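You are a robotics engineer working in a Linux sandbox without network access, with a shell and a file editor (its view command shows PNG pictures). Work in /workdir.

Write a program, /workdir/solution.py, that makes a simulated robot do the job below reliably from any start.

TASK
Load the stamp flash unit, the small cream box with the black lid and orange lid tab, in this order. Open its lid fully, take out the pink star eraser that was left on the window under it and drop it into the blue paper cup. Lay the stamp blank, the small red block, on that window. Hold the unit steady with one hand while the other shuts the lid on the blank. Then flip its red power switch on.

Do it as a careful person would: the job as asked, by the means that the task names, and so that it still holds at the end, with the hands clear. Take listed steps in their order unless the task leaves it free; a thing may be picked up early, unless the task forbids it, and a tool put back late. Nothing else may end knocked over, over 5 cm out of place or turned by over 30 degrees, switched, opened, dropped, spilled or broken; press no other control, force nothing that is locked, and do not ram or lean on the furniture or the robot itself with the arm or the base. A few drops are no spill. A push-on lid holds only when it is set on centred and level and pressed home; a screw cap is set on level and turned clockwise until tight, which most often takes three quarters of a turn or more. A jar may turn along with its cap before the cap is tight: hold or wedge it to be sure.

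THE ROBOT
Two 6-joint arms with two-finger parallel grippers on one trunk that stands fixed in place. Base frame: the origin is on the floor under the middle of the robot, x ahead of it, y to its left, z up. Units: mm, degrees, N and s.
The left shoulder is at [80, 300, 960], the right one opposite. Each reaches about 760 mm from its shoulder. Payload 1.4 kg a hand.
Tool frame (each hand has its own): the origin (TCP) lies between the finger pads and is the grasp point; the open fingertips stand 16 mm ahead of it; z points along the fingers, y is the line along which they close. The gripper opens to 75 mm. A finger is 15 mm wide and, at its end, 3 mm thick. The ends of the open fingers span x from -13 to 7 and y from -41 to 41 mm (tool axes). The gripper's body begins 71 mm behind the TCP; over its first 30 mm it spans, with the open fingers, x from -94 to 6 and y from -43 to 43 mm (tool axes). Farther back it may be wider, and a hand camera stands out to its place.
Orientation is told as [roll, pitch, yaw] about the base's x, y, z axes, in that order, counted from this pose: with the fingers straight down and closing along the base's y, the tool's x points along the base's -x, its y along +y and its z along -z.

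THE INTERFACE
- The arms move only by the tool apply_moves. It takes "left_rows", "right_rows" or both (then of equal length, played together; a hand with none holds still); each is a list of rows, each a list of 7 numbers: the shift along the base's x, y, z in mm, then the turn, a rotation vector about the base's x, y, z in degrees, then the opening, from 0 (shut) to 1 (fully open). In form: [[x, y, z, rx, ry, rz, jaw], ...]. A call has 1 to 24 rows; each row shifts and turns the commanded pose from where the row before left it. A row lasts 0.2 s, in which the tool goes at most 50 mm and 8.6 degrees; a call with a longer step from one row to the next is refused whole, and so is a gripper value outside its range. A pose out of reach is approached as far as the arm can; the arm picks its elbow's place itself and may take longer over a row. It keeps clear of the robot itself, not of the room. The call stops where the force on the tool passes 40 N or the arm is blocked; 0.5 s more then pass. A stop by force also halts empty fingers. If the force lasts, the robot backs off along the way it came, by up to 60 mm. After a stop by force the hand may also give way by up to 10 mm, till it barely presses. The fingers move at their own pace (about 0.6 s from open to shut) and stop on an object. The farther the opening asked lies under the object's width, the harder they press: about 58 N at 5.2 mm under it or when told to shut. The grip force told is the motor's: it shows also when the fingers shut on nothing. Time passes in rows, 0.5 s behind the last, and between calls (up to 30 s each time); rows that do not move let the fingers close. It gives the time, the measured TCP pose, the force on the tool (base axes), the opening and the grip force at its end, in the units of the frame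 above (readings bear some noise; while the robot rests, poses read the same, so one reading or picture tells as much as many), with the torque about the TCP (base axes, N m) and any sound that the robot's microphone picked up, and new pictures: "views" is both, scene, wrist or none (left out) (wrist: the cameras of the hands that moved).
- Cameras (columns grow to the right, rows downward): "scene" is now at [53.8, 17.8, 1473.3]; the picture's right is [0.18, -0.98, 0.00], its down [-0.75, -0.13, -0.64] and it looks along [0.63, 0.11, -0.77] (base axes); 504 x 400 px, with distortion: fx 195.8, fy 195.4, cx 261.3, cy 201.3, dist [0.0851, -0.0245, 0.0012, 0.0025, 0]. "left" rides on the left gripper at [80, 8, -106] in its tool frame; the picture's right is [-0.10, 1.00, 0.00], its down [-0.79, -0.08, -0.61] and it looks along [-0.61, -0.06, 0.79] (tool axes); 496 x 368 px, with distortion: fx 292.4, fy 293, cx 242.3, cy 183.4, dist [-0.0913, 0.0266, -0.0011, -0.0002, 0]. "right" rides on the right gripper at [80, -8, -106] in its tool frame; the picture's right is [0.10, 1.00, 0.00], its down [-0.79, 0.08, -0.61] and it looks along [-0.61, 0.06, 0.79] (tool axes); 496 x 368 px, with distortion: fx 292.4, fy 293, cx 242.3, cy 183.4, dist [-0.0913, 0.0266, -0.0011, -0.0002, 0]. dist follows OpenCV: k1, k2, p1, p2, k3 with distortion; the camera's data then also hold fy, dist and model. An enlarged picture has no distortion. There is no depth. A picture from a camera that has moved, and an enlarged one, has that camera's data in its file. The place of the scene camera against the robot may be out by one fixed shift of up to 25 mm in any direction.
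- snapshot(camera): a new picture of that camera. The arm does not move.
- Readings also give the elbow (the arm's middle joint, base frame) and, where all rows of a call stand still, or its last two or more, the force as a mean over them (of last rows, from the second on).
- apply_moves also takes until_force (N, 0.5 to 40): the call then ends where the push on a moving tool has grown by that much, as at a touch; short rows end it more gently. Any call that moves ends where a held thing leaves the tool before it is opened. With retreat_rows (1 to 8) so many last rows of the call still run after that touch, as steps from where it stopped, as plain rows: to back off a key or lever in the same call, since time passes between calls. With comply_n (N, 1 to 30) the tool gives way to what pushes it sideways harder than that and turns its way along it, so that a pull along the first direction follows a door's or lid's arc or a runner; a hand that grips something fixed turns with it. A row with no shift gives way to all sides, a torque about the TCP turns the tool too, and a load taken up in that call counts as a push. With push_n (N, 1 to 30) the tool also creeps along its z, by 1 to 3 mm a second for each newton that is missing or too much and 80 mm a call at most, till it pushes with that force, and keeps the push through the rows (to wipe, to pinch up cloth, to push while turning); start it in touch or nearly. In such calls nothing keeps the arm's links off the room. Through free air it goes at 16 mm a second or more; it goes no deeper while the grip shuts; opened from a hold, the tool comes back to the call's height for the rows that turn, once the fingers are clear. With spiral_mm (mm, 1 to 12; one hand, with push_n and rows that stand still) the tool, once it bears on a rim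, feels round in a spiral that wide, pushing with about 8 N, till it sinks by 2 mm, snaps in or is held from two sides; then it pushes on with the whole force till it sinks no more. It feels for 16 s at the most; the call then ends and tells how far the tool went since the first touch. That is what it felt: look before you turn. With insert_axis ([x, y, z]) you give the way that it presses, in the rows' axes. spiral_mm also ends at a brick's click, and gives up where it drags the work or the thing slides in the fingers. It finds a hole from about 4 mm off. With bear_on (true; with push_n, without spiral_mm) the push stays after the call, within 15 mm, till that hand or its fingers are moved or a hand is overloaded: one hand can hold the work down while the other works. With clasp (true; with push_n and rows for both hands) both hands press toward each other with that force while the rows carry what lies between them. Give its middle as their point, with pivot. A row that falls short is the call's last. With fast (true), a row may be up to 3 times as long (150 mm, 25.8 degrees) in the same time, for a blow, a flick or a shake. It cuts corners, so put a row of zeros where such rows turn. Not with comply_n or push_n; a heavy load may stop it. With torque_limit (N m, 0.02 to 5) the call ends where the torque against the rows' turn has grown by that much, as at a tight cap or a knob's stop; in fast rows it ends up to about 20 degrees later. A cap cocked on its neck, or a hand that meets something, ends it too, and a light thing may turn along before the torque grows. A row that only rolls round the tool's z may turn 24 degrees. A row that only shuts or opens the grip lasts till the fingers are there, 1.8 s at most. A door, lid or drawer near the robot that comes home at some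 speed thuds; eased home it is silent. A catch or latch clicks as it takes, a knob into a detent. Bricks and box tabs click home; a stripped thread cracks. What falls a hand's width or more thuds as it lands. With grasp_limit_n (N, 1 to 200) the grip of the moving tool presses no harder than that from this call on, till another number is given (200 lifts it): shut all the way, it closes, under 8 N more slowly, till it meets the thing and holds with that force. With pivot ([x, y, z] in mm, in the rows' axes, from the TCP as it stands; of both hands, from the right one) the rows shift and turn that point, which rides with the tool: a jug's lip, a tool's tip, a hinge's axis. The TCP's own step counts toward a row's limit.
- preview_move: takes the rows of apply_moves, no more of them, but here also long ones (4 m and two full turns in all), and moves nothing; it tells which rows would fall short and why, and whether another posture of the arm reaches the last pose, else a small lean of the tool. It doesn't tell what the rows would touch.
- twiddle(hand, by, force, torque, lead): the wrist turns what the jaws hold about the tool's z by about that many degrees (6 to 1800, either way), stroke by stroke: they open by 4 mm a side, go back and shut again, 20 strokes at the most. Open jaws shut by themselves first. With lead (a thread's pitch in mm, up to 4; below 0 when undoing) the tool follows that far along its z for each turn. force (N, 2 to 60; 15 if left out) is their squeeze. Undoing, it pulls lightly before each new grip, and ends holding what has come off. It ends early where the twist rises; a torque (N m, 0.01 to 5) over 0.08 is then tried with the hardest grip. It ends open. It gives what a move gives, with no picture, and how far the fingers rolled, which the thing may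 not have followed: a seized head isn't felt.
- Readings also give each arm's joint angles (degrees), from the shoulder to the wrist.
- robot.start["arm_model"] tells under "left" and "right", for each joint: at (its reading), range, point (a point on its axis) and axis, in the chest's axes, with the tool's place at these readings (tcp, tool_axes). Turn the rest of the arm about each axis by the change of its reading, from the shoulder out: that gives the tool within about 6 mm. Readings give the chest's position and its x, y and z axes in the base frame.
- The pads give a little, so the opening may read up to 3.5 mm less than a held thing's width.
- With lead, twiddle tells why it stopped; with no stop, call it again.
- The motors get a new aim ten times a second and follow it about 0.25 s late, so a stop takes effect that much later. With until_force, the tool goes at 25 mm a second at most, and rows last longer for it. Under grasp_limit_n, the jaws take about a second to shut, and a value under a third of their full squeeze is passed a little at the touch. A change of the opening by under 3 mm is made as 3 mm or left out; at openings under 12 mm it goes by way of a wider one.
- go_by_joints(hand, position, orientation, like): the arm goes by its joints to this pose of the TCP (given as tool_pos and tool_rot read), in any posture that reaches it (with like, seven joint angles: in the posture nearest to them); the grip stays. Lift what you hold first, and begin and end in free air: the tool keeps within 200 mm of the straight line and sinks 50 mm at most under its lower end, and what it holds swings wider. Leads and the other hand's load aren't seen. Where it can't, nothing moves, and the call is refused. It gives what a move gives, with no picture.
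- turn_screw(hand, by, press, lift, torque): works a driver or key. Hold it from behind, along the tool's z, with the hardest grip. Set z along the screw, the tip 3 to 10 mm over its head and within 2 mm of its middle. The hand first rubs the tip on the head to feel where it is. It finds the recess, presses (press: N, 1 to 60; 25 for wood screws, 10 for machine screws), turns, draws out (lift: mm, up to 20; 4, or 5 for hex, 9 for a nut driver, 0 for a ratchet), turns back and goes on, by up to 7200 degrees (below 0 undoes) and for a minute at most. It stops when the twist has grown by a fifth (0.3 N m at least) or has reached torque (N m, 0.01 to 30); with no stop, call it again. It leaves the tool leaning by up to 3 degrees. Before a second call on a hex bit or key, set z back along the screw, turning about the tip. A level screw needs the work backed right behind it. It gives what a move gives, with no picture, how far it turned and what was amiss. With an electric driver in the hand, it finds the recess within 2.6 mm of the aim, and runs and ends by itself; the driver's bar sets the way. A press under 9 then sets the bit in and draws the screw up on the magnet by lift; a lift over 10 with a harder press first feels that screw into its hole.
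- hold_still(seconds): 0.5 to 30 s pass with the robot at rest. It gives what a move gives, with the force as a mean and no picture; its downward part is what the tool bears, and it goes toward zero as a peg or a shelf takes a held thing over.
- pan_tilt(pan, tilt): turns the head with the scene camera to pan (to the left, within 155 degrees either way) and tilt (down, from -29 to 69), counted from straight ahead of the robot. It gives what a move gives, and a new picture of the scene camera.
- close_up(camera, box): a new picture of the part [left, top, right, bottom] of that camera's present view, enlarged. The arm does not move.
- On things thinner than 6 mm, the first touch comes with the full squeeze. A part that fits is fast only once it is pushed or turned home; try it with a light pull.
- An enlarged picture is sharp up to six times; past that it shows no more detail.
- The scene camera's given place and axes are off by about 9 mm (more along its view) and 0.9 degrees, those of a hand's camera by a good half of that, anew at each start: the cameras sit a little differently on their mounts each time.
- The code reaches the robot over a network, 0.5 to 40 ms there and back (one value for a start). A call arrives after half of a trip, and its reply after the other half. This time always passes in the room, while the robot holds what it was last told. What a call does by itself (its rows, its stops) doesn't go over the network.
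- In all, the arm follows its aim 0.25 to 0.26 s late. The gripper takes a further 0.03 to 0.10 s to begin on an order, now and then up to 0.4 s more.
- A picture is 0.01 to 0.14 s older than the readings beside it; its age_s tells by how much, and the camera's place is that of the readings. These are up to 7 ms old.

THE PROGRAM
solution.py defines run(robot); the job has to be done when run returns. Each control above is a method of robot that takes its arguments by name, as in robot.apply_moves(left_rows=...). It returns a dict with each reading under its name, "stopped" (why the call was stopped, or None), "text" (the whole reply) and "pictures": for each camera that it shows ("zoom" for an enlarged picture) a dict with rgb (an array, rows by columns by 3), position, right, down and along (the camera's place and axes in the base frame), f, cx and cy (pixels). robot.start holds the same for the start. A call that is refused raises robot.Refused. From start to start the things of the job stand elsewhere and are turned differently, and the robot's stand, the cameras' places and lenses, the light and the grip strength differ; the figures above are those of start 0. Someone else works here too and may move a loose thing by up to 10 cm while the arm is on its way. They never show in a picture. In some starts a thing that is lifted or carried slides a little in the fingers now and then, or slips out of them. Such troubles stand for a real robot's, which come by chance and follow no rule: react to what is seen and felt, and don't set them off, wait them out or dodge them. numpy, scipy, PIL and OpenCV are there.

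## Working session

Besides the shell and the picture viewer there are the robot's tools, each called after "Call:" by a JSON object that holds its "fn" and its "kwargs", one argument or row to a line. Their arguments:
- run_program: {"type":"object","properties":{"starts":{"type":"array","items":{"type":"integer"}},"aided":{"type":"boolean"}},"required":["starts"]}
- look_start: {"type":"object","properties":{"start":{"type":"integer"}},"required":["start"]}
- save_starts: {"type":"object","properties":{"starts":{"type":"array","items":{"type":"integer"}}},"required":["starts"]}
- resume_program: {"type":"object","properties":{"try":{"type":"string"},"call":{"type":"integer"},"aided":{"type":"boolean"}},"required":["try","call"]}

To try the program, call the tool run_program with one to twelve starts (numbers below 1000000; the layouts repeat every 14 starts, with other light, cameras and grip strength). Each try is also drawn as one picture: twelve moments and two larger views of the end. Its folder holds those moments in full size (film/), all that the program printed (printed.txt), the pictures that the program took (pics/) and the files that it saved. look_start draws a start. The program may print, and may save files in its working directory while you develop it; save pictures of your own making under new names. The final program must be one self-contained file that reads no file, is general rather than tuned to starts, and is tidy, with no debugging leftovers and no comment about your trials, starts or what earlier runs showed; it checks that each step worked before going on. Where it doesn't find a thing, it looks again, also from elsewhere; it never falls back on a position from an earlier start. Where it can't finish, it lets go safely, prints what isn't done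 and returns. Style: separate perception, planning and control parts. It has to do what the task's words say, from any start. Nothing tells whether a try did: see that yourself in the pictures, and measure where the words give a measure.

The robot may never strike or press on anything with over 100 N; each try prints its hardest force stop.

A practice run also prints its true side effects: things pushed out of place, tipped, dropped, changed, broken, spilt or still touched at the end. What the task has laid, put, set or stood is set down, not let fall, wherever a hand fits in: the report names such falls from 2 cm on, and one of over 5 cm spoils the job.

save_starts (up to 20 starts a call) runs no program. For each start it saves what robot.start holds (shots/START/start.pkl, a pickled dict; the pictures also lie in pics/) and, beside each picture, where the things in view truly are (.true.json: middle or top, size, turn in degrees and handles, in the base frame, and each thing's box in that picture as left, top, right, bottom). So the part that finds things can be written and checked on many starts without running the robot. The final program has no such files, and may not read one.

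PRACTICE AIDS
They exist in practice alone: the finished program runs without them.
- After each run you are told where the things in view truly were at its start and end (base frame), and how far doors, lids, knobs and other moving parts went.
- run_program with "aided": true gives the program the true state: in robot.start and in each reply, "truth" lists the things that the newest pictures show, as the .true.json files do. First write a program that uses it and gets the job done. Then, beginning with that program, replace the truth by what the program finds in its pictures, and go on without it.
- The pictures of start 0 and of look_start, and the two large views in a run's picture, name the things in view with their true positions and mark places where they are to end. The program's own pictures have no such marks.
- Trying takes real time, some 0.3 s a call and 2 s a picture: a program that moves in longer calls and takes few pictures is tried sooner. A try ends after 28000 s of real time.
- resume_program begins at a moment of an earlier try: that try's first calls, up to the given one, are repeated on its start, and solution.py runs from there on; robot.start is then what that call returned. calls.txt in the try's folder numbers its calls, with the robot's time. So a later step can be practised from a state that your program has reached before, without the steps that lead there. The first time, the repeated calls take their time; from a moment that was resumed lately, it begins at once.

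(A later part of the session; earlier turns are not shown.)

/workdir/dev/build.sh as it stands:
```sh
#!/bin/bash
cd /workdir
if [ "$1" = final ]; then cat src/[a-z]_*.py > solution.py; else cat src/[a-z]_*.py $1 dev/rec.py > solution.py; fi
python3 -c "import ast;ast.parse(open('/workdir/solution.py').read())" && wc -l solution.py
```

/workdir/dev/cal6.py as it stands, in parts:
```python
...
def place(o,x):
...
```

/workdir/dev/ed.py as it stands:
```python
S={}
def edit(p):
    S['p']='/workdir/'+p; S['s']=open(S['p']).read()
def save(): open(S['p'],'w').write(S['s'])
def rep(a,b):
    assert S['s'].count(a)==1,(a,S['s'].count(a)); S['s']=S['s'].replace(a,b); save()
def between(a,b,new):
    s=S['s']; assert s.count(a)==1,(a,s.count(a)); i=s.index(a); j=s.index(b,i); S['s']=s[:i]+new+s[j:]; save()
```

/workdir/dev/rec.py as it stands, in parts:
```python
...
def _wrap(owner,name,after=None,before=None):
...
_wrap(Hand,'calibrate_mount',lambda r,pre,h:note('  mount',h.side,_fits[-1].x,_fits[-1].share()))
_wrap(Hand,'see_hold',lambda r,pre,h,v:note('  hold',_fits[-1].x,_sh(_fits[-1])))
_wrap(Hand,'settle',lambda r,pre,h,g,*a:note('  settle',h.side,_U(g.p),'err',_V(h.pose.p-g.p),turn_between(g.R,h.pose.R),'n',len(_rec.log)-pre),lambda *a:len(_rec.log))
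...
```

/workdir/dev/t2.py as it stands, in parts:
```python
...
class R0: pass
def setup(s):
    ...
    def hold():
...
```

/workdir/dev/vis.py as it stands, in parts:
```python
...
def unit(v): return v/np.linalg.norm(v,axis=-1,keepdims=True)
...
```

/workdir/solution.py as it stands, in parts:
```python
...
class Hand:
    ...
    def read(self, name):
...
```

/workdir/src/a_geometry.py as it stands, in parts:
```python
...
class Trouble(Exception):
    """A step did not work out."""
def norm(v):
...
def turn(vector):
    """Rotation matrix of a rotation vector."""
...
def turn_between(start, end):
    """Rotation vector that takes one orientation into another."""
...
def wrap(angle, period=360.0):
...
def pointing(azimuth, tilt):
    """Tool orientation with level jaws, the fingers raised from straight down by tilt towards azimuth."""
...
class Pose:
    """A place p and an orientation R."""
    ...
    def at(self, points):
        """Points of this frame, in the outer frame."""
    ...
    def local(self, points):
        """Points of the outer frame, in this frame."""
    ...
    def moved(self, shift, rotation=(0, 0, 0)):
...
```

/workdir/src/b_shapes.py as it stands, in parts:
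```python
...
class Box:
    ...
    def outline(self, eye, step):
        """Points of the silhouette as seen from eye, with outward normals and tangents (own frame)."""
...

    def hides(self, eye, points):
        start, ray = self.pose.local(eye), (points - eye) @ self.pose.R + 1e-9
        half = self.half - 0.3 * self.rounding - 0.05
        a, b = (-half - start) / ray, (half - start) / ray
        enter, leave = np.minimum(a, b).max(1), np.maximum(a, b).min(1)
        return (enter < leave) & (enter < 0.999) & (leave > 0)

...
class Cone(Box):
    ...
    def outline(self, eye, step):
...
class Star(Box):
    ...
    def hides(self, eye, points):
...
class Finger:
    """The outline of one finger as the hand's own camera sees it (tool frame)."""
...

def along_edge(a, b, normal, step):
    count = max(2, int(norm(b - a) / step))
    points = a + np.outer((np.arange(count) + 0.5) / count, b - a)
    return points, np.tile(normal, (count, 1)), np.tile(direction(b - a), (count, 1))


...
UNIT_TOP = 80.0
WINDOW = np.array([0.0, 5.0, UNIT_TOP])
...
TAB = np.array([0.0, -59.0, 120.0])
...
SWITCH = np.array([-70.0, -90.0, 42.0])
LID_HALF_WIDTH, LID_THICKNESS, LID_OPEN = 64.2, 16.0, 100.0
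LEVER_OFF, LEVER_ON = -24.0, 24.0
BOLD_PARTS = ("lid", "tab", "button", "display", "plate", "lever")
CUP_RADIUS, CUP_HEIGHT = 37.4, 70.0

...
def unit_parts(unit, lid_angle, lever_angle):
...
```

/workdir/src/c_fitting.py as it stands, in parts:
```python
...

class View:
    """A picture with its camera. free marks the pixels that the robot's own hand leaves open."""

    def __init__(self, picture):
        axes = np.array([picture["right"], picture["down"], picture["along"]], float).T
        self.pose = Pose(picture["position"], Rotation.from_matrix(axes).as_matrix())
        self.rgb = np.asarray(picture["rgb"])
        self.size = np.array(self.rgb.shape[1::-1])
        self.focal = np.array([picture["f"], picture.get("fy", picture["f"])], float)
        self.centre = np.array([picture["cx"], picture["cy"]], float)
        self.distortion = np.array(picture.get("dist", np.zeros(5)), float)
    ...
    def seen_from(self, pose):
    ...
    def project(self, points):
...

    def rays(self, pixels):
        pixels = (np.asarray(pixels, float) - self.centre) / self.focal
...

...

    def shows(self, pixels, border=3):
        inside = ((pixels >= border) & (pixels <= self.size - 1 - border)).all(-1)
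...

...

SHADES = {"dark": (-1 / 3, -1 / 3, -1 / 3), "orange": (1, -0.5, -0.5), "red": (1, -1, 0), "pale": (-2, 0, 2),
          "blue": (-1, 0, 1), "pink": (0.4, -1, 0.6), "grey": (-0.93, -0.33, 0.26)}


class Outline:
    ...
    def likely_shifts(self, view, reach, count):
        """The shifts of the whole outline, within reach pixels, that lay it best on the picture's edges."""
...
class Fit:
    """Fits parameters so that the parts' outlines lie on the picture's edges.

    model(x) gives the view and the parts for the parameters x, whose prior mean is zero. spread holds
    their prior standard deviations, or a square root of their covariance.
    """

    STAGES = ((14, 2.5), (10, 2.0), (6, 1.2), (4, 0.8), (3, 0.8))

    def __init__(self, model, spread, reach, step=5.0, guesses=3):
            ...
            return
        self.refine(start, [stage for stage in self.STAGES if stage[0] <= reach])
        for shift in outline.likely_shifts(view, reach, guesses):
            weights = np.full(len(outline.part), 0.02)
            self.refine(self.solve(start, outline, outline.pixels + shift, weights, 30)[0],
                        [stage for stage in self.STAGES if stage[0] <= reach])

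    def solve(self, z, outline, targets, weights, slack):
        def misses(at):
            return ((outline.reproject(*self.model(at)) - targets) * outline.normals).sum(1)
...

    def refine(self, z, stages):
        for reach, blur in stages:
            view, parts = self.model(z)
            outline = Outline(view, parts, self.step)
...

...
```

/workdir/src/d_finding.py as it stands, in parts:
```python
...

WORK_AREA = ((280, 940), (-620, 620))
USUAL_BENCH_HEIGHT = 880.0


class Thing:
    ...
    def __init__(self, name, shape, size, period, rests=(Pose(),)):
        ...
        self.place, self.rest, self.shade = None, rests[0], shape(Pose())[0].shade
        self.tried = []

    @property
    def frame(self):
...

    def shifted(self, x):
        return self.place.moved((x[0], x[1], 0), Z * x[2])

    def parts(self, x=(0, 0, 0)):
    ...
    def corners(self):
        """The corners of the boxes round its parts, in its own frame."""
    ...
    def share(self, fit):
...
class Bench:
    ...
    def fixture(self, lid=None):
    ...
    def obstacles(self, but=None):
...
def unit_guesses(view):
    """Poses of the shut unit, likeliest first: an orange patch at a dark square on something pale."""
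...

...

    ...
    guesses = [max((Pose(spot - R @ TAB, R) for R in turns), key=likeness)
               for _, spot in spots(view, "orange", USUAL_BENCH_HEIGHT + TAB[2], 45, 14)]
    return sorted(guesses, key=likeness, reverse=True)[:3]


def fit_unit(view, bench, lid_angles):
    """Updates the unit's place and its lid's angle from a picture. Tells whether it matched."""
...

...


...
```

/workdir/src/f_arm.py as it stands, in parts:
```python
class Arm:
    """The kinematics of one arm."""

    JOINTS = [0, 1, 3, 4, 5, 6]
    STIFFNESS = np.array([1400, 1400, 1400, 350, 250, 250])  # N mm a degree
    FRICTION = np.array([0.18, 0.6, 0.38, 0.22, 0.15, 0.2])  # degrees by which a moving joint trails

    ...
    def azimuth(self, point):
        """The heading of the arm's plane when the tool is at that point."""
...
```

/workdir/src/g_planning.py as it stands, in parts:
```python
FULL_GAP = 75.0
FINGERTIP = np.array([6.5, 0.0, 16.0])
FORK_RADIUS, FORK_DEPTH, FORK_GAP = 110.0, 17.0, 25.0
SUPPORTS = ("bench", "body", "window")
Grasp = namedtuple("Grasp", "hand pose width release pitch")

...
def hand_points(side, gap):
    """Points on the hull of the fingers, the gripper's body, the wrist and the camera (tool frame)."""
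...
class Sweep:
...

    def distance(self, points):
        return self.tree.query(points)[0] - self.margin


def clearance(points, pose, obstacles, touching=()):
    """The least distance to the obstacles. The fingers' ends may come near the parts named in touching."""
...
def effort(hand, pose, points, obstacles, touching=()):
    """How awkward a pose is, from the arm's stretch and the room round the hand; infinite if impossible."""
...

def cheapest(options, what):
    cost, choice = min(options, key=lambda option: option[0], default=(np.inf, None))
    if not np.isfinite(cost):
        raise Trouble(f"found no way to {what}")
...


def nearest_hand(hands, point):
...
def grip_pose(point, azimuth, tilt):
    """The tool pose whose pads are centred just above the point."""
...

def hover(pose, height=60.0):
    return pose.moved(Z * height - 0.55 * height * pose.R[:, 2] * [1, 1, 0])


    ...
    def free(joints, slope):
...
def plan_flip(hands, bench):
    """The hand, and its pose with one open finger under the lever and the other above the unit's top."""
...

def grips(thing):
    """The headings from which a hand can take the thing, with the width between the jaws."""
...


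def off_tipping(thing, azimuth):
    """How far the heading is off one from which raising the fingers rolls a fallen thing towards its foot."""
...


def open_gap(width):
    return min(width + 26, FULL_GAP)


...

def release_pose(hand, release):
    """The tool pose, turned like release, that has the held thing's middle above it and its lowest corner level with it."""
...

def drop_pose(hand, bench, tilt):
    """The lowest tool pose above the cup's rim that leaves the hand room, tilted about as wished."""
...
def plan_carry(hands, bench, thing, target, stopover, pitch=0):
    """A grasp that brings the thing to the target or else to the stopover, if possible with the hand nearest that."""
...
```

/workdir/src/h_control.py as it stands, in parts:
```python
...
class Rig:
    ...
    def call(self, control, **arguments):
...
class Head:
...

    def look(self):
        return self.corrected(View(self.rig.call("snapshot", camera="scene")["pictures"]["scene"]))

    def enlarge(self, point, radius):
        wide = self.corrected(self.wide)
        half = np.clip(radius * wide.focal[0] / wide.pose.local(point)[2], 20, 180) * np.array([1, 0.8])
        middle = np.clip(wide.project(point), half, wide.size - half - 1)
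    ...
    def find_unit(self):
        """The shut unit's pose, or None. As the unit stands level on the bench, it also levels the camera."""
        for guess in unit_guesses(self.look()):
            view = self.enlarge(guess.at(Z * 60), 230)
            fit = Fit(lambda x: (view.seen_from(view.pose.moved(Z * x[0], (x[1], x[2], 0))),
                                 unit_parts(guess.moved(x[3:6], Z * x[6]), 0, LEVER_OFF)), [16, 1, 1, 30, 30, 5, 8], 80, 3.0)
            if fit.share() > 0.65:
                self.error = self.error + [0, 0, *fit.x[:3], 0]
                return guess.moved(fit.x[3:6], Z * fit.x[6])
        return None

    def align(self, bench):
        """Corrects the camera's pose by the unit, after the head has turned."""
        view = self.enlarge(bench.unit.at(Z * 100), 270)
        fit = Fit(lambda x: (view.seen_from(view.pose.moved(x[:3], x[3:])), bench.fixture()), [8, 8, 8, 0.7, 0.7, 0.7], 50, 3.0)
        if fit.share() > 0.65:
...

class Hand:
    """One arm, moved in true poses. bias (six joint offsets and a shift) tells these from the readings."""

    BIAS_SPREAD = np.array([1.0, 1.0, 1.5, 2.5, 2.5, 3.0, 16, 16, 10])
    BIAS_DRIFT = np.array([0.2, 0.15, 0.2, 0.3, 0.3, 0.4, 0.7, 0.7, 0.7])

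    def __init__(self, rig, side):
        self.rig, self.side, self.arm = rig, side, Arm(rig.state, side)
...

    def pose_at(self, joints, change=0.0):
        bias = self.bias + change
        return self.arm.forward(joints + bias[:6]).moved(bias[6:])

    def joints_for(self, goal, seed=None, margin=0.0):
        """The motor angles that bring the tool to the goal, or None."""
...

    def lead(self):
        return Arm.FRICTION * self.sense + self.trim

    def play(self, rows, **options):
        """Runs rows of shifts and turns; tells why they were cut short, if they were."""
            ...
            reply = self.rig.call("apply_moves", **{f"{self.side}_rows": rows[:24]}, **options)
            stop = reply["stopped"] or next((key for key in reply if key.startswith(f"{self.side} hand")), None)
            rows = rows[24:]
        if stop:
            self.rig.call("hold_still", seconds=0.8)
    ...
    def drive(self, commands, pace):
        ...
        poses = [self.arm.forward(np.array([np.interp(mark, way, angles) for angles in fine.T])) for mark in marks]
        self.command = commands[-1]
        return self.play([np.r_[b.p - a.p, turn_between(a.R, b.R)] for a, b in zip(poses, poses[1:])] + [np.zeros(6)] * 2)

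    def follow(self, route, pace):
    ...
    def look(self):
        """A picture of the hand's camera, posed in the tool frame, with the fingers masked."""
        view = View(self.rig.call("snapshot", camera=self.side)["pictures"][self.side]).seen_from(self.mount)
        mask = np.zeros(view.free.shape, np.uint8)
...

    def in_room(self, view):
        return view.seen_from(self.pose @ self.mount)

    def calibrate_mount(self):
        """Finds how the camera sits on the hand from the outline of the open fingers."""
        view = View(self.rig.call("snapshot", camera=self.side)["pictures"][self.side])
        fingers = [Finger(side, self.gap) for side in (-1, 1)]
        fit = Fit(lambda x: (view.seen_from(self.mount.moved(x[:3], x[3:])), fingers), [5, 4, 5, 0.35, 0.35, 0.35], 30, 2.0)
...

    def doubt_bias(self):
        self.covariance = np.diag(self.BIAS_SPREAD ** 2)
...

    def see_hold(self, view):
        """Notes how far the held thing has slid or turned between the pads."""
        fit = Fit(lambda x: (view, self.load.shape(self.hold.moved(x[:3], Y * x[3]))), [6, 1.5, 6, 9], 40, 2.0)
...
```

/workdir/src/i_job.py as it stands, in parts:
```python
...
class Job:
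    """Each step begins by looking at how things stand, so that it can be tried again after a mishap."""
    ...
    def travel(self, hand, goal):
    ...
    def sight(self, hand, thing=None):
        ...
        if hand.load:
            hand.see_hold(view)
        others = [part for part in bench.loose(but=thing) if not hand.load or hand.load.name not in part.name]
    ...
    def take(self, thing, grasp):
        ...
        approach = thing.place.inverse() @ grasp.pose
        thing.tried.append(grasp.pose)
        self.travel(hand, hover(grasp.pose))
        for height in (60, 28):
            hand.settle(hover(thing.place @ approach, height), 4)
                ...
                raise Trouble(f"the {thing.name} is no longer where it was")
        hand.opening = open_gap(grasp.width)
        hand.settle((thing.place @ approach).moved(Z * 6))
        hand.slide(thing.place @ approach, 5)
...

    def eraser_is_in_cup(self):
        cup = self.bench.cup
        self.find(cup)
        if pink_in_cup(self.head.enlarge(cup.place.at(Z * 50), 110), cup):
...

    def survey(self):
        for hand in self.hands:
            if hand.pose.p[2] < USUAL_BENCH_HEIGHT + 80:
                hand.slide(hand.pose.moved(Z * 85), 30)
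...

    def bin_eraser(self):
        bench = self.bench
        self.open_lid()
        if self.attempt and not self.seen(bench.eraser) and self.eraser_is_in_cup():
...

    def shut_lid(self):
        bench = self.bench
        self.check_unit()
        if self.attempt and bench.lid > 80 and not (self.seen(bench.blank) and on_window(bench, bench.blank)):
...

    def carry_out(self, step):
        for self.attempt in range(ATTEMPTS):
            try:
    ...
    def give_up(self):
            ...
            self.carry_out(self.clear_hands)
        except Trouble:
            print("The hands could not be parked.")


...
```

```bash
cd /workdir/dev; cat t2.py; cat > t10.py <<'E'
from t2 import *
# planning-only coverage for things moved by up to 100 mm
def shift(rng): 
    return turn(Z*rng.uniform(0,360))@X*rng.uniform(30,100)
def one(a):
    s,seed,kind=a; rng=np.random.default_rng(seed); job,b=setup(s); b.lid=100
    try:
        if kind=='eraser':
            while True:
                p=b.eraser.place.p+shift(rng); u=b.unit.local(p)
                if abs(u[0])<78 and -70<u[1]<54 and norm(u[:2]-[70,-64])>32: break
            b.eraser.place=Pose(p,turn(Z*rng.uniform(0,72)))
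            mouth, stop = b.cup.place.at(Z * (CUP_HEIGHT + 20)), b.unit.at((-15, -55, UNIT_TOP))
            g=plan_carry(job.hands,b,b.eraser,mouth,stop); r='relay' if np.allclose(g.release.p,stop) else 'ok'
        elif kind=='cup':
            while True:
                p=b.cup.place.p+shift(rng); u=b.unit.local(p)
                if (np.abs(u[:2])>[145,135]).any() and p[0]>b.unit.p[0]-230 and p[0]<b.unit.p[0]-60: break
            b.cup.place=Pose(p)
            mouth, stop = b.cup.place.at(Z * (CUP_HEIGHT + 20)), b.unit.at((-15, -55, UNIT_TOP))
            g=plan_carry(job.hands,b,b.eraser,mouth,stop); r='relay' if np.allclose(g.release.p,stop) else 'ok'
            b.lid=0; plan_flip(job.hands,b)
        else:
            b.eraser.place=None
            while True:
                p=b.blank.place.p+shift(rng); u=b.unit.local(p)
                if (np.abs(u[:2])>[135,125]).any() and p[0]>b.unit.p[0]-240: break
            b.blank.place=Pose(p,turn(Z*rng.uniform(0,180)))
            g=plan_carry(job.hands,b,b.blank,b.unit.at(WINDOW),b.unit.p+[-160,200,0]); r='ok' if g.release.p[2]>900 else 'relay'
    except Trouble as e: r='FAIL '+str(e)[16:]
    return kind,s,u[:2].round(),p[:2].round(),r
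if __name__=='__main__':
    from multiprocessing import Pool
    for kind in sys.argv[1:]:
        R=Pool(2).map(one,[(s%14,s,kind) for s in range(140)])
        print(kind,{k:sum(r[-1][:2]==k for r in R) for k in ('ok','re','FA')})
        for r in R:
            if r[-1][:2]=='FA': print('  ',*r[1:])
E
time python3 t10.py eraser cup blank
```

```text
from lib import *
import time
LAY={0:(670,100,503,-138,491,156,-154),1:(670,-100,570,-331,581,103,90),2:(620,-50,476,-292,477,172,-12),3:(720,50,603,-145,631,254,91),4:(720,50,567,-211,595,232,-72),5:(620,-100,473,-353,479,183,119),6:(670,-100,510,-348,534,76,-30),7:(670,-50,564,-260,598,137,-36),8:(720,50,587,-159,540,217,-143),9:(620,50,502,-200,435,272,107),10:(620,-50,468,-240,444,141,136),11:(670,-50,542,-242,579,131,-49),12:(670,-100,475,-279,573,177,-47),13:(620,50,510,-179,492,313,101)}
class R0: pass
def setup(s):
    r=R0(); r.start=pickle.load(open(f'/workdir/shots/{s}/start.pkl','rb')); job=Job(r); b=job.bench; l=LAY[s]
    b.unit=Pose((l[0],l[1],880),turn(Z*-45)); b.cup.place=Pose((l[2],l[3],880)); b.blank.place=Pose((l[4],l[5],880),turn(Z*l[6])); b.eraser.place=Pose((l[0]+1.6,l[1]+2.2,960),turn(Z*36))
    return job,b
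def d(h,p,b,gap=60,but=None,t=SUPPORTS): return f'{h.side[0]} t{tilt_of(p):.0f} sw{wrap(heading(p.R[:,2])-h.arm.azimuth(p.p)):.0f} j3={h.joints_for(p)[2]:.0f} c{clearance(hand_points(h.side,gap),p,b.obstacles(but),t):.0f}'
def tr(f):
    try: return f()
    except Trouble as e: return str(e)
def one(s):
    job,b=setup(s); H=job.hands; t0=time.time(); out=[]
    h,edge=plan_fork(H,b); out.append(f'fork {h.side[0]}{edge} j3 {[round(h.joints_for(fork_pose(h,b.unit,edge,a,17))[2]) for a in (0,104)]}'); b.lid=100
    def g(th,tg):
        G=plan_grasp(H,b,th,tg); return f'{th.name} {d(G.hand,G.pose,b,open_gap(G.width),th)} w{G.width:.0f} rel{tilt_of(G.release):.0f}'
    out.append(tr(lambda:g(b.eraser,b.cup.place.at(Z*90)))); b.eraser.place=None; out.append(tr(lambda:g(b.blank,b.unit.at(WINDOW))))
    b.blank.place=Pose(b.unit.at(WINDOW))
    def hold():
        p=plan_hold(H[1],b,h,edge); sw=np.vstack([fork_pose(h,b.unit,edge,a,dd).at(hand_points('left',34)) for a in range(-4,70,6) for dd in (-45,17)])
        return f'hold u{b.unit.local(p.at(FINGERTIP))[0]:.0f} {d(H[1],p,b,0)} hh{Sweep(sw,0).distance(p.at(hand_points("right",0))).min():.0f} lid{clearance(hand_points("right",0),p,[q for a in range(0,50,3) for q in b.fixture(a)[1:3]]):.0f}'
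    out.append(tr(hold)); b.lid=0
    def pinch():
        hh,p=plan_flip(H,b); return f'pinch t{tilt_of(p):.0f} off{wrap(heading(p.R[:,2])-45):.0f} {hh.side[0]}'
    out.append(tr(pinch)); out.append(tr(lambda:'peek t%.0f'%tilt_of(plan_peek(H[1],b,b.cup.place.at(Z*30),70))))
    return f'{s} '+' | '.join(out)+f' {time.time()-t0:.0f}s'
if __name__=='__main__':
    from multiprocessing import Pool
    print(*Pool(os.cpu_count()).map(one,range(14)),sep='\n')
eraser {'ok': 111, 're': 0, 'FA': 29}
   3 [11. 48.] [762.  76.] FAIL take the eraser there
   4 [59. 30.] [783.  29.] FAIL take the eraser there
   8 [57.  1.] [761.  10.] FAIL take the eraser there
   2 [-39.  49.] [627.  12.] FAIL take the eraser there
   3 [34.  9.] [750.  32.] FAIL take the eraser there
   8 [57. 10.] [767.  16.] FAIL take the eraser there
   13 [73. 43.] [702.  28.] FAIL take the eraser there
   2 [ 0. 51.] [656. -14.] FAIL take the eraser there
   4 [34.  9.] [751.  32.] FAIL take the eraser there
   3 [-16.  41.] [738.  90.] FAIL take the eraser there
   7 [-20.  40.] [685.  -8.] FAIL take the eraser there
   8 [60. 30.] [784.  29.] FAIL take the eraser there
   4 [66. 11.] [774.  11.] FAIL take the eraser there
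   6 [15. 52.] [717. -73.] FAIL take the eraser there
   12 [-30.  44.] [680. -47.] FAIL take the eraser there
   9 [52. 46.] [689.  46.] FAIL take the eraser there
   11 [-34.  48.] [680.   8.] FAIL take the eraser there
   0 [16. 50.] [717. 124.] FAIL take the eraser there
   3 [50. 26.] [773.  33.] FAIL take the eraser there
   8 [25. 23.] [754.  49.] FAIL take the eraser there
   13 [-8. 44.] [645.  87.] FAIL take the eraser there
   1 [13. 41.] [708. -80.] FAIL take the eraser there
   7 [70. 42.] [750. -70.] FAIL take the eraser there
   8 [33. -2.] [742.  25.] FAIL take the eraser there
   12 [68. 49.] [ 752. -114.] FAIL take the eraser there
   0 [ 0. 40.] [698. 128.] FAIL take the eraser there
   1 [17. 44.] [713. -81.] FAIL take the eraser there
   7 [53. 41.] [737. -58.] FAIL take the eraser there
   8 [54. 39.] [786.  39.] FAIL take the eraser there
cup {'ok': 140, 're': 0, 'FA': 0}
blank {'ok': 140, 're': 0, 'FA': 0}
real	3m34.268s
user	6m53.358s
sys	0m0.653s
```

```bash
cd /workdir/dev; cat > t11.py <<'E'
from t2 import *
F=[(3,11,48),(4,59,30),(8,57,1),(2,-39,49),(3,34,9),(8,57,10),(13,73,43),(2,0,51),(3,-16,41),(7,-20,40),(4,66,11),(6,15,52),(12,-30,44),(9,52,46),(11,-34,48),(0,16,50),(3,50,26),(8,25,23),(13,-8,44),(1,13,41),(7,70,42),(8,33,-2),(12,68,49),(0,0,40),(1,17,44),(7,53,41)]
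def one(a):
    s,u,v=a; job,b=setup(s); b.lid=100; p=b.unit.at((u,v,80)); b.eraser.place=Pose(p); ob=b.obstacles(but=b.eraser); out=[]
    for gap,up,margin in ((60,2,4),(48,2,4),(48,6,4),(48,6,0)):
        ok=[]
        for h in job.hands:
            for sw in range(-48,49,6):
                for t in np.arange(25,89,2.5):
                    pose=grip_pose(p+Z*up,h.arm.azimuth(p)+sw,t)
                    if clearance(hand_points(h.side,gap),pose,ob,SUPPORTS)>1 and h.joints_for(pose,margin=margin) is not None: ok.append((h.side[0],sw,t))
        out.append(f'{len(ok):3d} '+''.join(f'{k}{min(o[1] for o in ok if o[0]==k)}..{max(o[1] for o in ok if o[0]==k)}/t{min(o[2] for o in ok if o[0]==k):.0f}-{max(o[2] for o in ok if o[0]==k):.0f}' for k in 'lr' if any(o[0]==k for o in ok)).ljust(34))
    return f'{str(a):14s}'+'|'.join(out)
if __name__=='__main__':
    from multiprocessing import Pool
    print(*Pool(2).map(one,F),sep='\n')
E
time python3 t11.py
```

```text
(3, 11, 48)     0                                   |  0                                   |  0                                   |  0                                   
(4, 59, 30)     0                                   |  0                                   |  0                                   |  0                                   
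(8, 57, 1)      0                                   |  0                                   |  3 r-6..6/t85-85                     |  3 r-6..6/t85-85                     
(2, -39, 49)   17 r-12..24/t50-55                   | 25 l36..42/t55-82r-18..24/t50-55     | 34 l36..42/t58-82r-18..24/t50-58     | 37 l36..42/t55-82r-18..24/t50-58     
(3, 34, 9)      0                                   |  0                                   |  2 r0..6/t85-85                      |  2 r0..6/t85-85                      
(8, 57, 10)     0                                   |  0                                   |  0                                   |  0                                   
(13, 73, 43)    1 r36..36/t82-82                    |  1 r36..36/t82-82                    |  2 r36..36/t82-85                    |  2 r36..36/t82-85                    
(2, 0, 51)      3 r6..18/t52-55                     |  3 r6..18/t52-55                     |  7 r0..24/t52-58                     |  9 r-6..24/t52-58                    
(3, -16, 41)    6 l12..12/t68-80                    | 40 l-18..12/t65-82                   | 47 l-18..12/t65-85                   | 47 l-18..12/t65-85                   
(7, -20, 40)   37 l-6..24/t62-82r-42..18/t60-82     | 75 l-12..24/t62-82r-48..18/t60-82    | 81 l-12..24/t62-85r-48..18/t60-85    | 83 l-12..24/t62-85r-48..18/t60-85    
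(4, 66, 11)     0                                   |  0                                   |  0                                   |  0                                   
(6, 15, 52)     0                                   |  0                                   |  0                                   |  0                                   
(12, -30, 44)   7 r-18..24/t55-60                   | 90 l-6..30/t65-82r-48..24/t55-82     |103 l-6..30/t65-85r-48..24/t55-85     |105 l-6..30/t65-85r-48..24/t55-85     
(9, 52, 46)     0                                   |  0                                   |  0                                   |  0                                   
(11, -34, 48)   0                                   |  2 l30..30/t80-82                    |  9 l30..30/t68-85r-24..-24/t65-70    | 10 l30..30/t65-85r-24..-24/t65-70    
(0, 16, 50)     0                                   |  0                                   |  0                                   |  0                                   
(3, 50, 26)     0                                   |  0                                   |  0                                   |  0                                   
(8, 25, 23)     0                                   |  0                                   |  0                                   |  0                                   
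(13, -8, 44)    4 l24..30/t48-52                    | 82 l-12..30/t45-82                   | 90 l-12..36/t45-85                   | 90 l-12..36/t45-85                   
(1, 13, 41)     1 r18..18/t60-60                    |  1 r18..18/t60-60                    |  3 r12..24/t60-62                    |  4 r12..24/t60-62                    
(7, 70, 42)     0                                   |  0                                   |  0                                   |  0                                   
(8, 33, -2)     8 r-12..12/t80-82                   |  8 r-12..12/t80-82                   | 14 r-12..18/t80-85                   | 14 r-12..18/t80-85                   
(12, 68, 49)    0                                   |  0                                   |  0                                   |  0                                   
(0, 0, 40)     16 l-6..12/t52-70                    | 53 l-18..12/t52-82                   | 55 l-18..12/t52-85                   | 57 l-18..12/t52-85                   
(1, 17, 44)     0                                   |  0                                   |  0                                   |  0                                   
(7, 53, 41)     0                                   |  0                                   |  0                                   |  0                                   
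real	2m34.953s
user	4m53.400s
sys	0m0.192s
```

```bash
cd /workdir/dev; cat > /tmp/e.py <<'E'
from ed import *
edit('src/g_planning.py')
rep('"hand pose width release pitch"','"hand pose width opening release pitch"')
between('def grips(thing):','def off_tipping','''def grips(thing, cramped):
    """The headings from which a hand can take the thing, with the width between the jaws."""
    if thing.name == "eraser" and thing.upright:
        return [(thing.place.yaw + 90 + angle, 34.0) for angle in range(0, 360, 9 if cramped else 36)]
    extent = np.ptp(thing.rest.at(thing.corners()), axis=0)
    return [(thing.place.yaw + 90 * k, extent[1 - k % 2]) for k in range(4)]


''')
between('def open_gap(width):','def release_pose','''def open_gap(width, cramped=False):
    return min(width + (13 if cramped else 26), FULL_GAP)


def grasp_options(hand, bench, thing, target, pitch, cramped):
    """Grasps with their costs. Cramped ones open the jaws less, take the thing higher up and lie closer together."""
    obstacles, tilts = bench.obstacles(but=thing), np.arange(10, 86, 2.5 if cramped else 5)
    spot = thing.place.p + Z * (2 if thing is bench.eraser and not cramped else 5)

    @functools.cache
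    def arrival(swerve):
        poses = (grip_pose(target + Z * 6, hand.arm.azimuth(target) + swerve, tilt) for tilt in tilts)
        return np.array([effort(hand, pose, hand_points(hand.side, 60), obstacles, (*SUPPORTS, "cup"))
                         for pose in poses])

    for azimuth, width in grips(thing, cramped):
        swerve, off = wrap(azimuth - hand.arm.azimuth(spot)), off_tipping(thing, azimuth)
        if abs(swerve) > 62 or (pitch and abs(off) > 45) or np.isinf(arrival(0)).all():
            continue
        opening = open_gap(width, cramped)
        points = hand_points(hand.side, opening)
        for turned, tilt in itertools.product({0, round(np.clip(off, -45, 45))}, tilts):
            pose, change = grip_pose(spot, azimuth, tilt), np.abs(tilts - tilt - pitch)
            ends = arrival(turned) + np.where(change <= 30, (change / 9) ** 2, np.inf)
            cost = effort(hand, pose, points, obstacles, SUPPORTS) + ends.min()
            if np.isfinite(cost):
                repeats = sum(norm(old.p - pose.p) + 2 * norm(turn_between(old.R, pose.R)) < 25 for old in thing.tried)
                cost += effort(hand, hover(pose), points, obstacles) / 2 + 8 * repeats
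                cost += (swerve / 25) ** 2 + ((tilt - 40) / 15) ** 2 + width / 15 + abs(off - turned) / 6
                release = Pose(target, pointing(hand.arm.azimuth(target) + turned, tilts[ends.argmin()]))
                yield cost, Grasp(hand, pose, width, opening, release, pitch)


def plan_grasp(hands, bench, thing, target, pitch=0):
    """The hand and grasp that take the thing and let it go just above the target, tipped by about pitch.

    A fallen thing that is not tipped is turned on the way, so that it can be tipped next.
    """
    for cramped in (False, True):
        options = [option for hand in hands for option in grasp_options(hand, bench, thing, target, pitch, cramped)]
        if any(np.isfinite(cost) for cost, _ in options):
            break
    return cheapest(options, f"carry the {thing.name} there")


''')
edit('src/i_job.py')
rep('''        thing.tried.append(grasp.pose)
''','''        thing.tried.append(grasp.pose)
        hand.opening = grasp.opening
''')
rep('''        hand.opening = open_gap(grasp.width)
''','')
E
PYTHONPATH=. python3 /tmp/e.py; time python3 t10.py eraser
```

```text
eraser {'ok': 121, 're': 0, 'FA': 19}
   3 [11. 48.] [762.  76.] FAIL carry the eraser there
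   4 [59. 30.] [783.  29.] FAIL carry the eraser there
   8 [57.  1.] [761.  10.] FAIL carry the eraser there
   3 [34.  9.] [750.  32.] FAIL carry the eraser there
   8 [57. 10.] [767.  16.] FAIL carry the eraser there
   4 [34.  9.] [751.  32.] FAIL carry the eraser there
   8 [60. 30.] [784.  29.] FAIL carry the eraser there
   4 [66. 11.] [774.  11.] FAIL carry the eraser there
   6 [15. 52.] [717. -73.] FAIL carry the eraser there
   9 [52. 46.] [689.  46.] FAIL carry the eraser there
   11 [-34.  48.] [680.   8.] FAIL carry the eraser there
   0 [16. 50.] [717. 124.] FAIL carry the eraser there
   3 [50. 26.] [773.  33.] FAIL carry the eraser there
   8 [25. 23.] [754.  49.] FAIL carry the eraser there
   7 [70. 42.] [750. -70.] FAIL carry the eraser there
   12 [68. 49.] [ 752. -114.] FAIL carry the eraser there
   1 [17. 44.] [713. -81.] FAIL carry the eraser there
   7 [53. 41.] [737. -58.] FAIL carry the eraser there
   8 [54. 39.] [786.  39.] FAIL carry the eraser there
real	2m33.495s
user	4m45.322s
sys	0m0.271s
```

```bash
cd /workdir; awk 'length>120{print FILENAME":"FNR": "$0}' src/*.py; python3 -m pyflakes --version 2>&1 | head -1; python3 -m pycodestyle --version 2>&1 | head -1; dev/build.sh final; python3 - <<'E'
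import ast,re
s=open('/workdir/solution.py').read(); t=ast.parse(s)
names=set()
for n in ast.walk(t):
    if isinstance(n,(ast.FunctionDef,ast.ClassDef)): names.add(n.name)
    if isinstance(n,ast.Name) and isinstance(n.ctx,ast.Store): names.add(n.id)
    if isinstance(n,ast.Attribute) and isinstance(n.ctx,ast.Store): names.add(n.attr)
    if isinstance(n,ast.alias): names.add((n.asname or n.name).split('.')[0])
    if isinstance(n,ast.arg): names.add(n.arg)
print([n for n in names if len(re.findall(r'\b'+n+r'\b',s))<2])
E
```

```text
src/c_fitting.py:106:         offset = steps[best] + 0.5 * np.clip(0.5 * (before - after) / np.minimum(before - 2 * peak + after, -1e-6), -1, 1)
src/g_planning.py:259:     """The tool pose, turned like release, that has the held thing's middle above it and its lowest corner level with it."""
src/h_control.py:56:                                  unit_parts(guess.moved(x[3:6], Z * x[6]), 0, LEVER_OFF)), [16, 1, 1, 30, 30, 5, 8], 80, 3.0)
src/h_control.py:65:         fit = Fit(lambda x: (view.seen_from(view.pose.moved(x[:3], x[3:])), bench.fixture()), [8, 8, 8, 0.7, 0.7, 0.7], 50, 3.0)
src/h_control.py:159:         fine = np.vstack([np.linspace(a, b, 6, endpoint=False) for a, b in zip(commands, commands[1:])] + [commands[-1:]])
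src/h_control.py:168:         return self.play([np.r_[b.p - a.p, turn_between(a.R, b.R)] for a, b in zip(poses, poses[1:])] + [np.zeros(6)] * 2)
src/h_control.py:253:         fit = Fit(lambda x: (view.seen_from(self.mount.moved(x[:3], x[3:])), fingers), [5, 4, 5, 0.35, 0.35, 0.35], 30, 2.0)
python3.13: No module named pyflakes
python3.13: No module named pycodestyle
1640 solution.py
['run', 'LID_THICKNESS', '__matmul__', 'on_level']
```

```bash
cd /workdir/dev; cp -r ../src /tmp/src_before_tidy; cat > /tmp/e.py <<'E'
from ed import *
BAR="# "+"="*102+"\n"
def header(t): return "\n\n"+BAR+"# "+t+"\n"+BAR
edit('src/a_geometry.py')
S['s']=S['s'].rstrip('\n')+'\n'; save()
edit('src/b_shapes.py')
S['s']='\n\n'+S['s'].lstrip('\n'); save()
rep('LID_HALF_WIDTH, LID_THICKNESS, LID_OPEN = 64.2, 16.0, 100.0','LID_HALF_WIDTH, LID_OPEN = 64.2, 100.0')
rep('''    def hides(self, eye, points):
        start, ray''','''    def hides(self, eye, points):
        """Which of the points lie behind it as seen from eye."""
        start, ray''')
rep('''    def distance(self, points):
        over = np.abs(self.pose''','''    def distance(self, points):
        """Signed distance of the points from its surface."""
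        over = np.abs(self.pose''')
rep('''def along_edge(a, b, normal, step):
''','''def along_edge(a, b, normal, step):
    """Outline points, normals and tangents of a straight edge."""
''')
rep('''BOLD_PARTS = ("lid", "tab", "button", "display", "plate", "lever")
''','''BOLD_PARTS = ("lid", "tab", "button", "display", "plate", "lever")  # these show in any light
''')

edit('src/c_fitting.py')
S['s']='\n\n'+S['s'].rstrip('\n')+'\n'; save()
between('    def rays(self, pixels):','    def shows(self','')
shades='''SHADES = {"dark": (-1 / 3, -1 / 3, -1 / 3), "orange": (1, -0.5, -0.5), "red": (1, -1, 0), "pale": (-2, 0, 2),
          "blue": (-1, 0, 1), "pink": (0.4, -1, 0.6), "grey": (-0.93, -0.33, 0.26)}
'''
rep(shades+'\n\n','')
rep('''=

\nclass View:''','=\n\n# Weights of the logarithms of red, green and blue.\n'+shades+'\n\nclass View:')
rep('''        offset = steps[best] + 0.5 * np.clip(0.5 * (before - after) / np.minimum(before - 2 * peak + after, -1e-6), -1, 1)
''','''        vertex = 0.5 * (before - after) / np.minimum(before - 2 * peak + after, -1e-6)
        offset = steps[best] + 0.5 * np.clip(vertex, -1, 1)
''')
rep('''    their prior standard deviations, or a square root of their covariance.
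    """

    STAGES = ((14, 2.5), (10, 2.0), (6, 1.2), (4, 0.8), (3, 0.8))
''','''    their prior standard deviations, or a square root of their covariance. The outline is sought up to
    reach pixels from where the prior puts it. Inside, z stands for x in units of the spread.
    """

    STAGES = ((14, 2.5), (10, 2.0), (6, 1.2), (4, 0.8), (3, 0.8))  # reach and blur, in pixels
''')
rep('''        self.refine(start, [stage for stage in self.STAGES if stage[0] <= reach])
        for shift in outline.likely_shifts(view, reach, guesses):
            weights = np.full(len(outline.part), 0.02)
            self.refine(self.solve(start, outline, outline.pixels + shift, weights, 30)[0],
                        [stage for stage in self.STAGES if stage[0] <= reach])

    def solve(self, z, outline, targets, weights, slack):
''','''        stages, weights = [stage for stage in self.STAGES if stage[0] <= reach], np.full(len(outline.part), 0.02)
        self.refine(start, stages)
        for shift in outline.likely_shifts(view, reach, guesses):
            self.refine(self.solve(start, outline, outline.pixels + shift, weights, 30)[0], stages)

    def solve(self, z, outline, targets, weights, slack):
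        """One robust least-squares step that draws the outline to the target pixels."""
''')
rep('''    def refine(self, z, stages):
''','''    def refine(self, z, stages):
        """Follows the nearest edges from coarse to fine, and keeps the result if it is the best so far."""
''')

edit('src/d_finding.py')
rep('''WORK_AREA = ((280, 940), (-620, 620))
USUAL_BENCH_HEIGHT = 880.0
''','''WORK_AREA = ((280, 940), (-620, 620))  # x and y within the arms' reach
BENCH_HEIGHT = 880.0
''')
rep('USUAL_BENCH_HEIGHT + TAB','BENCH_HEIGHT + TAB')
rep('''        self.tried = []
''','''        self.tried = []  # grasp poses that did not get hold of it
''')
rep('''    def shifted(self, x):
''','''    def shifted(self, x):
        """Its place after a shift along x and y and a turn about z."""
''')
rep('''def fit_unit(view, bench, lid_angles):''','''def fit_shut_unit(view, guess):
    """The shut unit's pose, and the shift and turn of the camera that set it level on the bench; or None."""
    def model(x):
        camera, unit = view.pose.moved(Z * x[0], (x[1], x[2], 0)), guess.moved(x[3:6], Z * x[6])
        return view.seen_from(camera), unit_parts(unit, 0, LEVER_OFF)

    fit = Fit(model, [16, 1, 1, 30, 30, 5, 8], 80, 3.0)
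    return (guess.moved(fit.x[3:6], Z * fit.x[6]), np.r_[0, 0, fit.x[:3], 0]) if fit.share() > 0.65 else None


def fit_camera(view, bench):
    """The shift and turn of the camera that bring the unit to where it is known to stand."""
    def model(x):
        return view.seen_from(view.pose.moved(x[:3], x[3:])), bench.fixture()

    fit = Fit(model, [8, 8, 8, 0.7, 0.7, 0.7], 50, 3.0)
    return fit.x if fit.share() > 0.65 else np.zeros(6)


def fit_mount(view, gap):
    """The pose of a hand's camera in the tool frame, corrected by the outline of the fingers."""
    def model(x):
        return view.seen_from(view.pose.moved(x[:3], x[3:])), [Finger(side, gap) for side in (-1, 1)]

    fit = Fit(model, [5, 4, 5, 0.35, 0.35, 0.35], 30, 2.0)
    return view.pose.moved(fit.x[:3], fit.x[3:]) if fit.share() > 0.7 else view.pose


def fit_hold(view, thing, hold):
    """The pose of a held thing in the tool frame, corrected by how far it has slid or turned between the pads."""
    fit = Fit(lambda x: (view, thing.shape(hold.moved(x[:3], Y * x[3]))), [6, 1.5, 6, 9], 40, 2.0)
    return hold.moved(fit.x[:3], Y * fit.x[3]) if fit.share() > 0.6 else hold


def beside_hand(view, gap):
    """The pixels of a hand camera's view (posed in the tool frame) that the hand itself leaves open."""
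    mask = np.zeros(view.free.shape, np.uint8)
    body = [(6.5, -62, -60), (6.5, 62, -60), (6.5, 62, -120), (6.5, -62, -120)]
    for shape in [body] + [Finger(side, gap).place(Finger.SHADOW) for side in (-1, 1)]:
        cv2.fillPoly(mask, [np.round(view.project(shape)).astype(np.int32)], 1)
    return cv2.dilate(mask, np.ones((9, 9), np.uint8)) == 0


def fit_unit(view, bench, lid_angles):''')

edit('src/f_arm.py')
S['s']=header("Planning: the arms' kinematics")+'\n\n'+S['s'].rstrip('\n')+'\n'; save()
rep('''    """The kinematics of one arm."""

    JOINTS = [0, 1, 3, 4, 5, 6]
''','''    """The kinematics of one arm, from the model that the robot gives of itself."""

    JOINTS = [0, 1, 3, 4, 5, 6]  # the readings of joints that move
''')

edit('src/g_planning.py')
S['s']=header("Planning: poses and routes for the hands")+'\n'+S['s'].lstrip('\n'); save()
rep('''FINGERTIP = np.array([6.5, 0.0, 16.0])
FORK_RADIUS, FORK_DEPTH, FORK_GAP = 110.0, 17.0, 25.0
''','''FINGERTIP = np.array([6.5, 0.0, 16.0])
FORK_RADIUS, FORK_DEPTH, FORK_GAP = 110.0, 17.0, 25.0  # the fingers on the lid: from its hinge, from its edge, apart
''')
rep('''    """The tool pose, turned like release, that has the held thing's middle above it and its lowest corner level with it."""''',
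    '''    """The tool pose, turned like release, at which the held thing is centred on that place and just touches it."""''')
rep('''def hover(pose, height=60.0):
''','''def hover(pose, height=60.0):
    """The pose from which the hand comes down and forward to this one."""
''')
rep('''def cheapest(options, what):
''','''def cheapest(options, what):
    """The choice with the least cost among pairs of a cost and a choice."""
''')

edit('src/h_control.py')
between('''        """The shut unit's pose, or None. As''','class Hand:','''        """The shut unit's pose, or None. As the unit stands level on the bench, it also levels the camera."""
        for guess in unit_guesses(self.look()):
            found = fit_shut_unit(self.enlarge(guess.at(Z * 60), 230), guess)
            if found:
                self.error = self.error + found[1]
                return found[0]
        return None

    def align(self, bench):
        """Corrects the camera's pose by the unit, after the head has turned."""
        self.error = self.error + fit_camera(self.enlarge(bench.unit.at(Z * 100), 270), bench)


''')
rep('''    def enlarge(self, point, radius):
''','''    def enlarge(self, point, radius):
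        """An enlarged picture of what lies within the radius round the point."""
''')
rep('''    """One arm, moved in true poses. bias (six joint offsets and a shift) tells these from the readings."""
''','''    """One arm, moved in true poses. bias (six joint offsets and a shift) tells these from the readings.

    aim holds the motor angles at which the arm is meant to stand, command those that the robot was told.
    load is the thing in the fingers and hold its pose in the tool frame.
    """
''')
rep('''    def pose_at(self, joints, change=0.0):
''','''    def pose_at(self, joints, change=0.0):
        """The tool's true pose at these motor angles; change is added to the bias."""
''')
rep('''    def lead(self):
''','''    def lead(self):
        """How far the command stays ahead of the aim."""
''')
rep('''            stop = reply["stopped"] or next((key for key in reply if key.startswith(f"{self.side} hand")), None)
            rows = rows[24:]
''','''            fell_short = next((key for key in reply if key.startswith(f"{self.side} hand")), None)
            stop, rows = reply["stopped"] or fell_short, rows[24:]
''')
rep('''        fine = np.vstack([np.linspace(a, b, 6, endpoint=False) for a, b in zip(commands, commands[1:])] + [commands[-1:]])
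''','''        legs = [np.linspace(a, b, 6, endpoint=False) for a, b in zip(commands, commands[1:])]
        fine = np.vstack([*legs, commands[-1]])
''')
rep('''        self.command = commands[-1]
        return self.play([np.r_[b.p - a.p, turn_between(a.R, b.R)] for a, b in zip(poses, poses[1:])] + [np.zeros(6)] * 2)
''','''        rows = [np.r_[b.p - a.p, turn_between(a.R, b.R)] for a, b in zip(poses, poses[1:])]
        self.command = commands[-1]
        return self.play(rows + [np.zeros(6)] * 2)
''')
between('''        view = View(self.rig.call("snapshot", camera=self.side)["pictures"][self.side]).seen_from(self.mount)''','    def in_room','''        view = self.snapshot()
        view.free = beside_hand(view, self.gap)
        return view

''')
rep('''    def look(self):
        """A picture of the hand's camera, posed in the tool frame, with the fingers masked."""
''','''    def snapshot(self):
        return View(self.rig.call("snapshot", camera=self.side)["pictures"][self.side]).seen_from(self.mount)

    def look(self):
        """A picture of the hand's camera, posed in the tool frame, with the fingers masked."""
''')
between('    def calibrate_mount(self):','    def doubt_bias','''    def calibrate_mount(self):
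        self.mount = fit_mount(self.snapshot(), self.gap)

''')
S['s']=S['s'][:S['s'].index('\n    def see_hold')]; save()

edit('src/i_job.py')
rep('USUAL_BENCH_HEIGHT','BENCH_HEIGHT')
rep('hand.see_hold(view)','hand.hold = fit_hold(view, hand.load, hand.hold)')
rep('''        except Trouble:
            print("Not done: " + "; ".join(name for name, _ in steps[index:]))
''','''        except Exception as error:
            print(f"Giving up ({error}). Not done: " + "; ".join(name for name, _ in steps[index:]))
''')
rep('''    def eraser_is_in_cup(self):
''','''    def eraser_is_in_cup(self):
        """Looks into the cup with the head and, if that shows nothing, with a hand from above."""
''')
rep('''    def survey(self):
''','''    def survey(self):
        """Moves the hands out of the way, and finds the unit, the cup and the blank."""
''')
rep('''    def bin_eraser(self):
''','''    def bin_eraser(self):
        """Drops the eraser into the cup, by way of the unit's top if no one hand reaches both."""
''')
rep('''    def shut_lid(self):
''','''    def shut_lid(self):
        """One hand bears down on the unit's top for as long as the other swings the lid down and presses it home."""
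''')
rep('''    def carry_out(self, step):
''','''    # ---- seeing the steps through

    def carry_out(self, step):
''')
edit('dev/rec.py')
rep('''_wrap(Hand,'see_hold',lambda r,pre,h,v:note''','''_wrap(globals(),'fit_hold',lambda r,pre,*a:note''')
E
PYTHONPATH=. python3 /tmp/e.py; ./build.sh final; awk 'length>120{print FILENAME":"FNR": "$0}' ../solution.py; grep -n -B3 -A4 "^# =====.*" ../solution.py | grep -v "=====" | cut -c1-90 | head -90
```

```text
1688 solution.py
16-from scipy.spatial import cKDTree
17-from scipy.spatial.transform import Rotation
18-
20-# Geometry
22-
23-X, Y, Z = np.eye(3)
24-FINGERS_DOWN = np.diag([-1.0, 1.0, -1.0])
25-SIDES = {"left": 1, "right": -1}
--
91-        return heading(self.R[:, 0])
92-
93-
95-# Shapes of the things. A part's shade names the picture channel in which it stands out
97-
98-
99-class Box:
100-    """A box with rounded edges."""
--
287-    return parts
288-
289-
291-# Perception: pictures, and fitting shapes to their edges
293-
294-# Weights of the logarithms of red, green and blue.
295-SHADES = {"dark": (-1 / 3, -1 / 3, -1 / 3), "orange": (1, -0.5, -0.5), "red": (1, -1, 
296-          "blue": (-1, 0, 1), "pink": (0.4, -1, 0.6), "grey": (-0.93, -0.33, 0.26)}
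--
465-        return sum(c[0] for c in counts) / max(sum(c[1] for c in counts), 4)
466-
467-
469-# Perception: finding the things
471-
472-WORK_AREA = ((280, 940), (-620, 620))  # x and y within the arms' reach
473-BENCH_HEIGHT = 880.0
474-
--
674-    return thing.upright and abs(corners[:, 2].min()) < 3 and (np.abs(corners[:, :2]) 
675-
676-
678-# Planning: the arms' kinematics
680-
681-
682-class Arm:
683-    """The kinematics of one arm, from the model that the robot gives of itself."""
--
745-        return joints, norm(miss)
746-
747-
749-# Planning: poses and routes for the hands
751-
752-FULL_GAP = 75.0
753-FINGERTIP = np.array([6.5, 0.0, 16.0])
754-FORK_RADIUS, FORK_DEPTH, FORK_GAP = 110.0, 17.0, 25.0  # the fingers on the lid: from 
--
1030-    return plan_grasp(hands, bench, thing, stopover)
1031-
1032-
1034-# Control: the head and the hands
1036-
1037-GRIP_FORCE = 30.0
1038-
1039-
--
1305-        return fit.x[9:]
1306-
1307-
1309-# Control: the steps of the job
1311-
1312-ATTEMPTS = 5
1313-HOLD_FORCE, FLIP_FORCE = 8.0, 18.0
1314-LEAD_FORCE = 0.28  # N for each degree by which the command runs ahead of the lid
```

```bash
cd /workdir/dev; cat > e_rare.py <<'E'


# experiment: force the rare paths
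_n={'relay':0,'cup':0,'win':0,'in_shut':False}
_pc=plan_carry
def plan_carry(hands,bench,thing,target,stopover,pitch=0):
    if thing.name=='eraser' and not _n['relay']:
        _n['relay']=1; return plan_grasp([nearest_hand(hands,stopover)],bench,thing,stopover)
    return _pc(hands,bench,thing,target,stopover,pitch)
_drop0=Job.drop_in_cup
def drop_in_cup(self,hand,tilt):
    if not _n['cup']:
        _n['cup']=1; self.travel(hand,hover(drop_pose(hand,self.bench,tilt),40)); raise Trouble('fake cup loss')
    return _drop0(self,hand,tilt)
Job.drop_in_cup=drop_in_cup
_ow=on_window
def on_window(b,t):
    if _n['in_shut'] and _n['win']<2:
        _n['win']+=1; return False
    return _ow(b,t)
_shut0=Job.shut_lid
def shut_lid(self):
    _n['in_shut']=True; return _shut0(self)
Job.shut_lid=shut_lid
FLIP_FORCE=2.0
E
./build.sh dev/e_rare.py
```

```text
1787 solution.py
```

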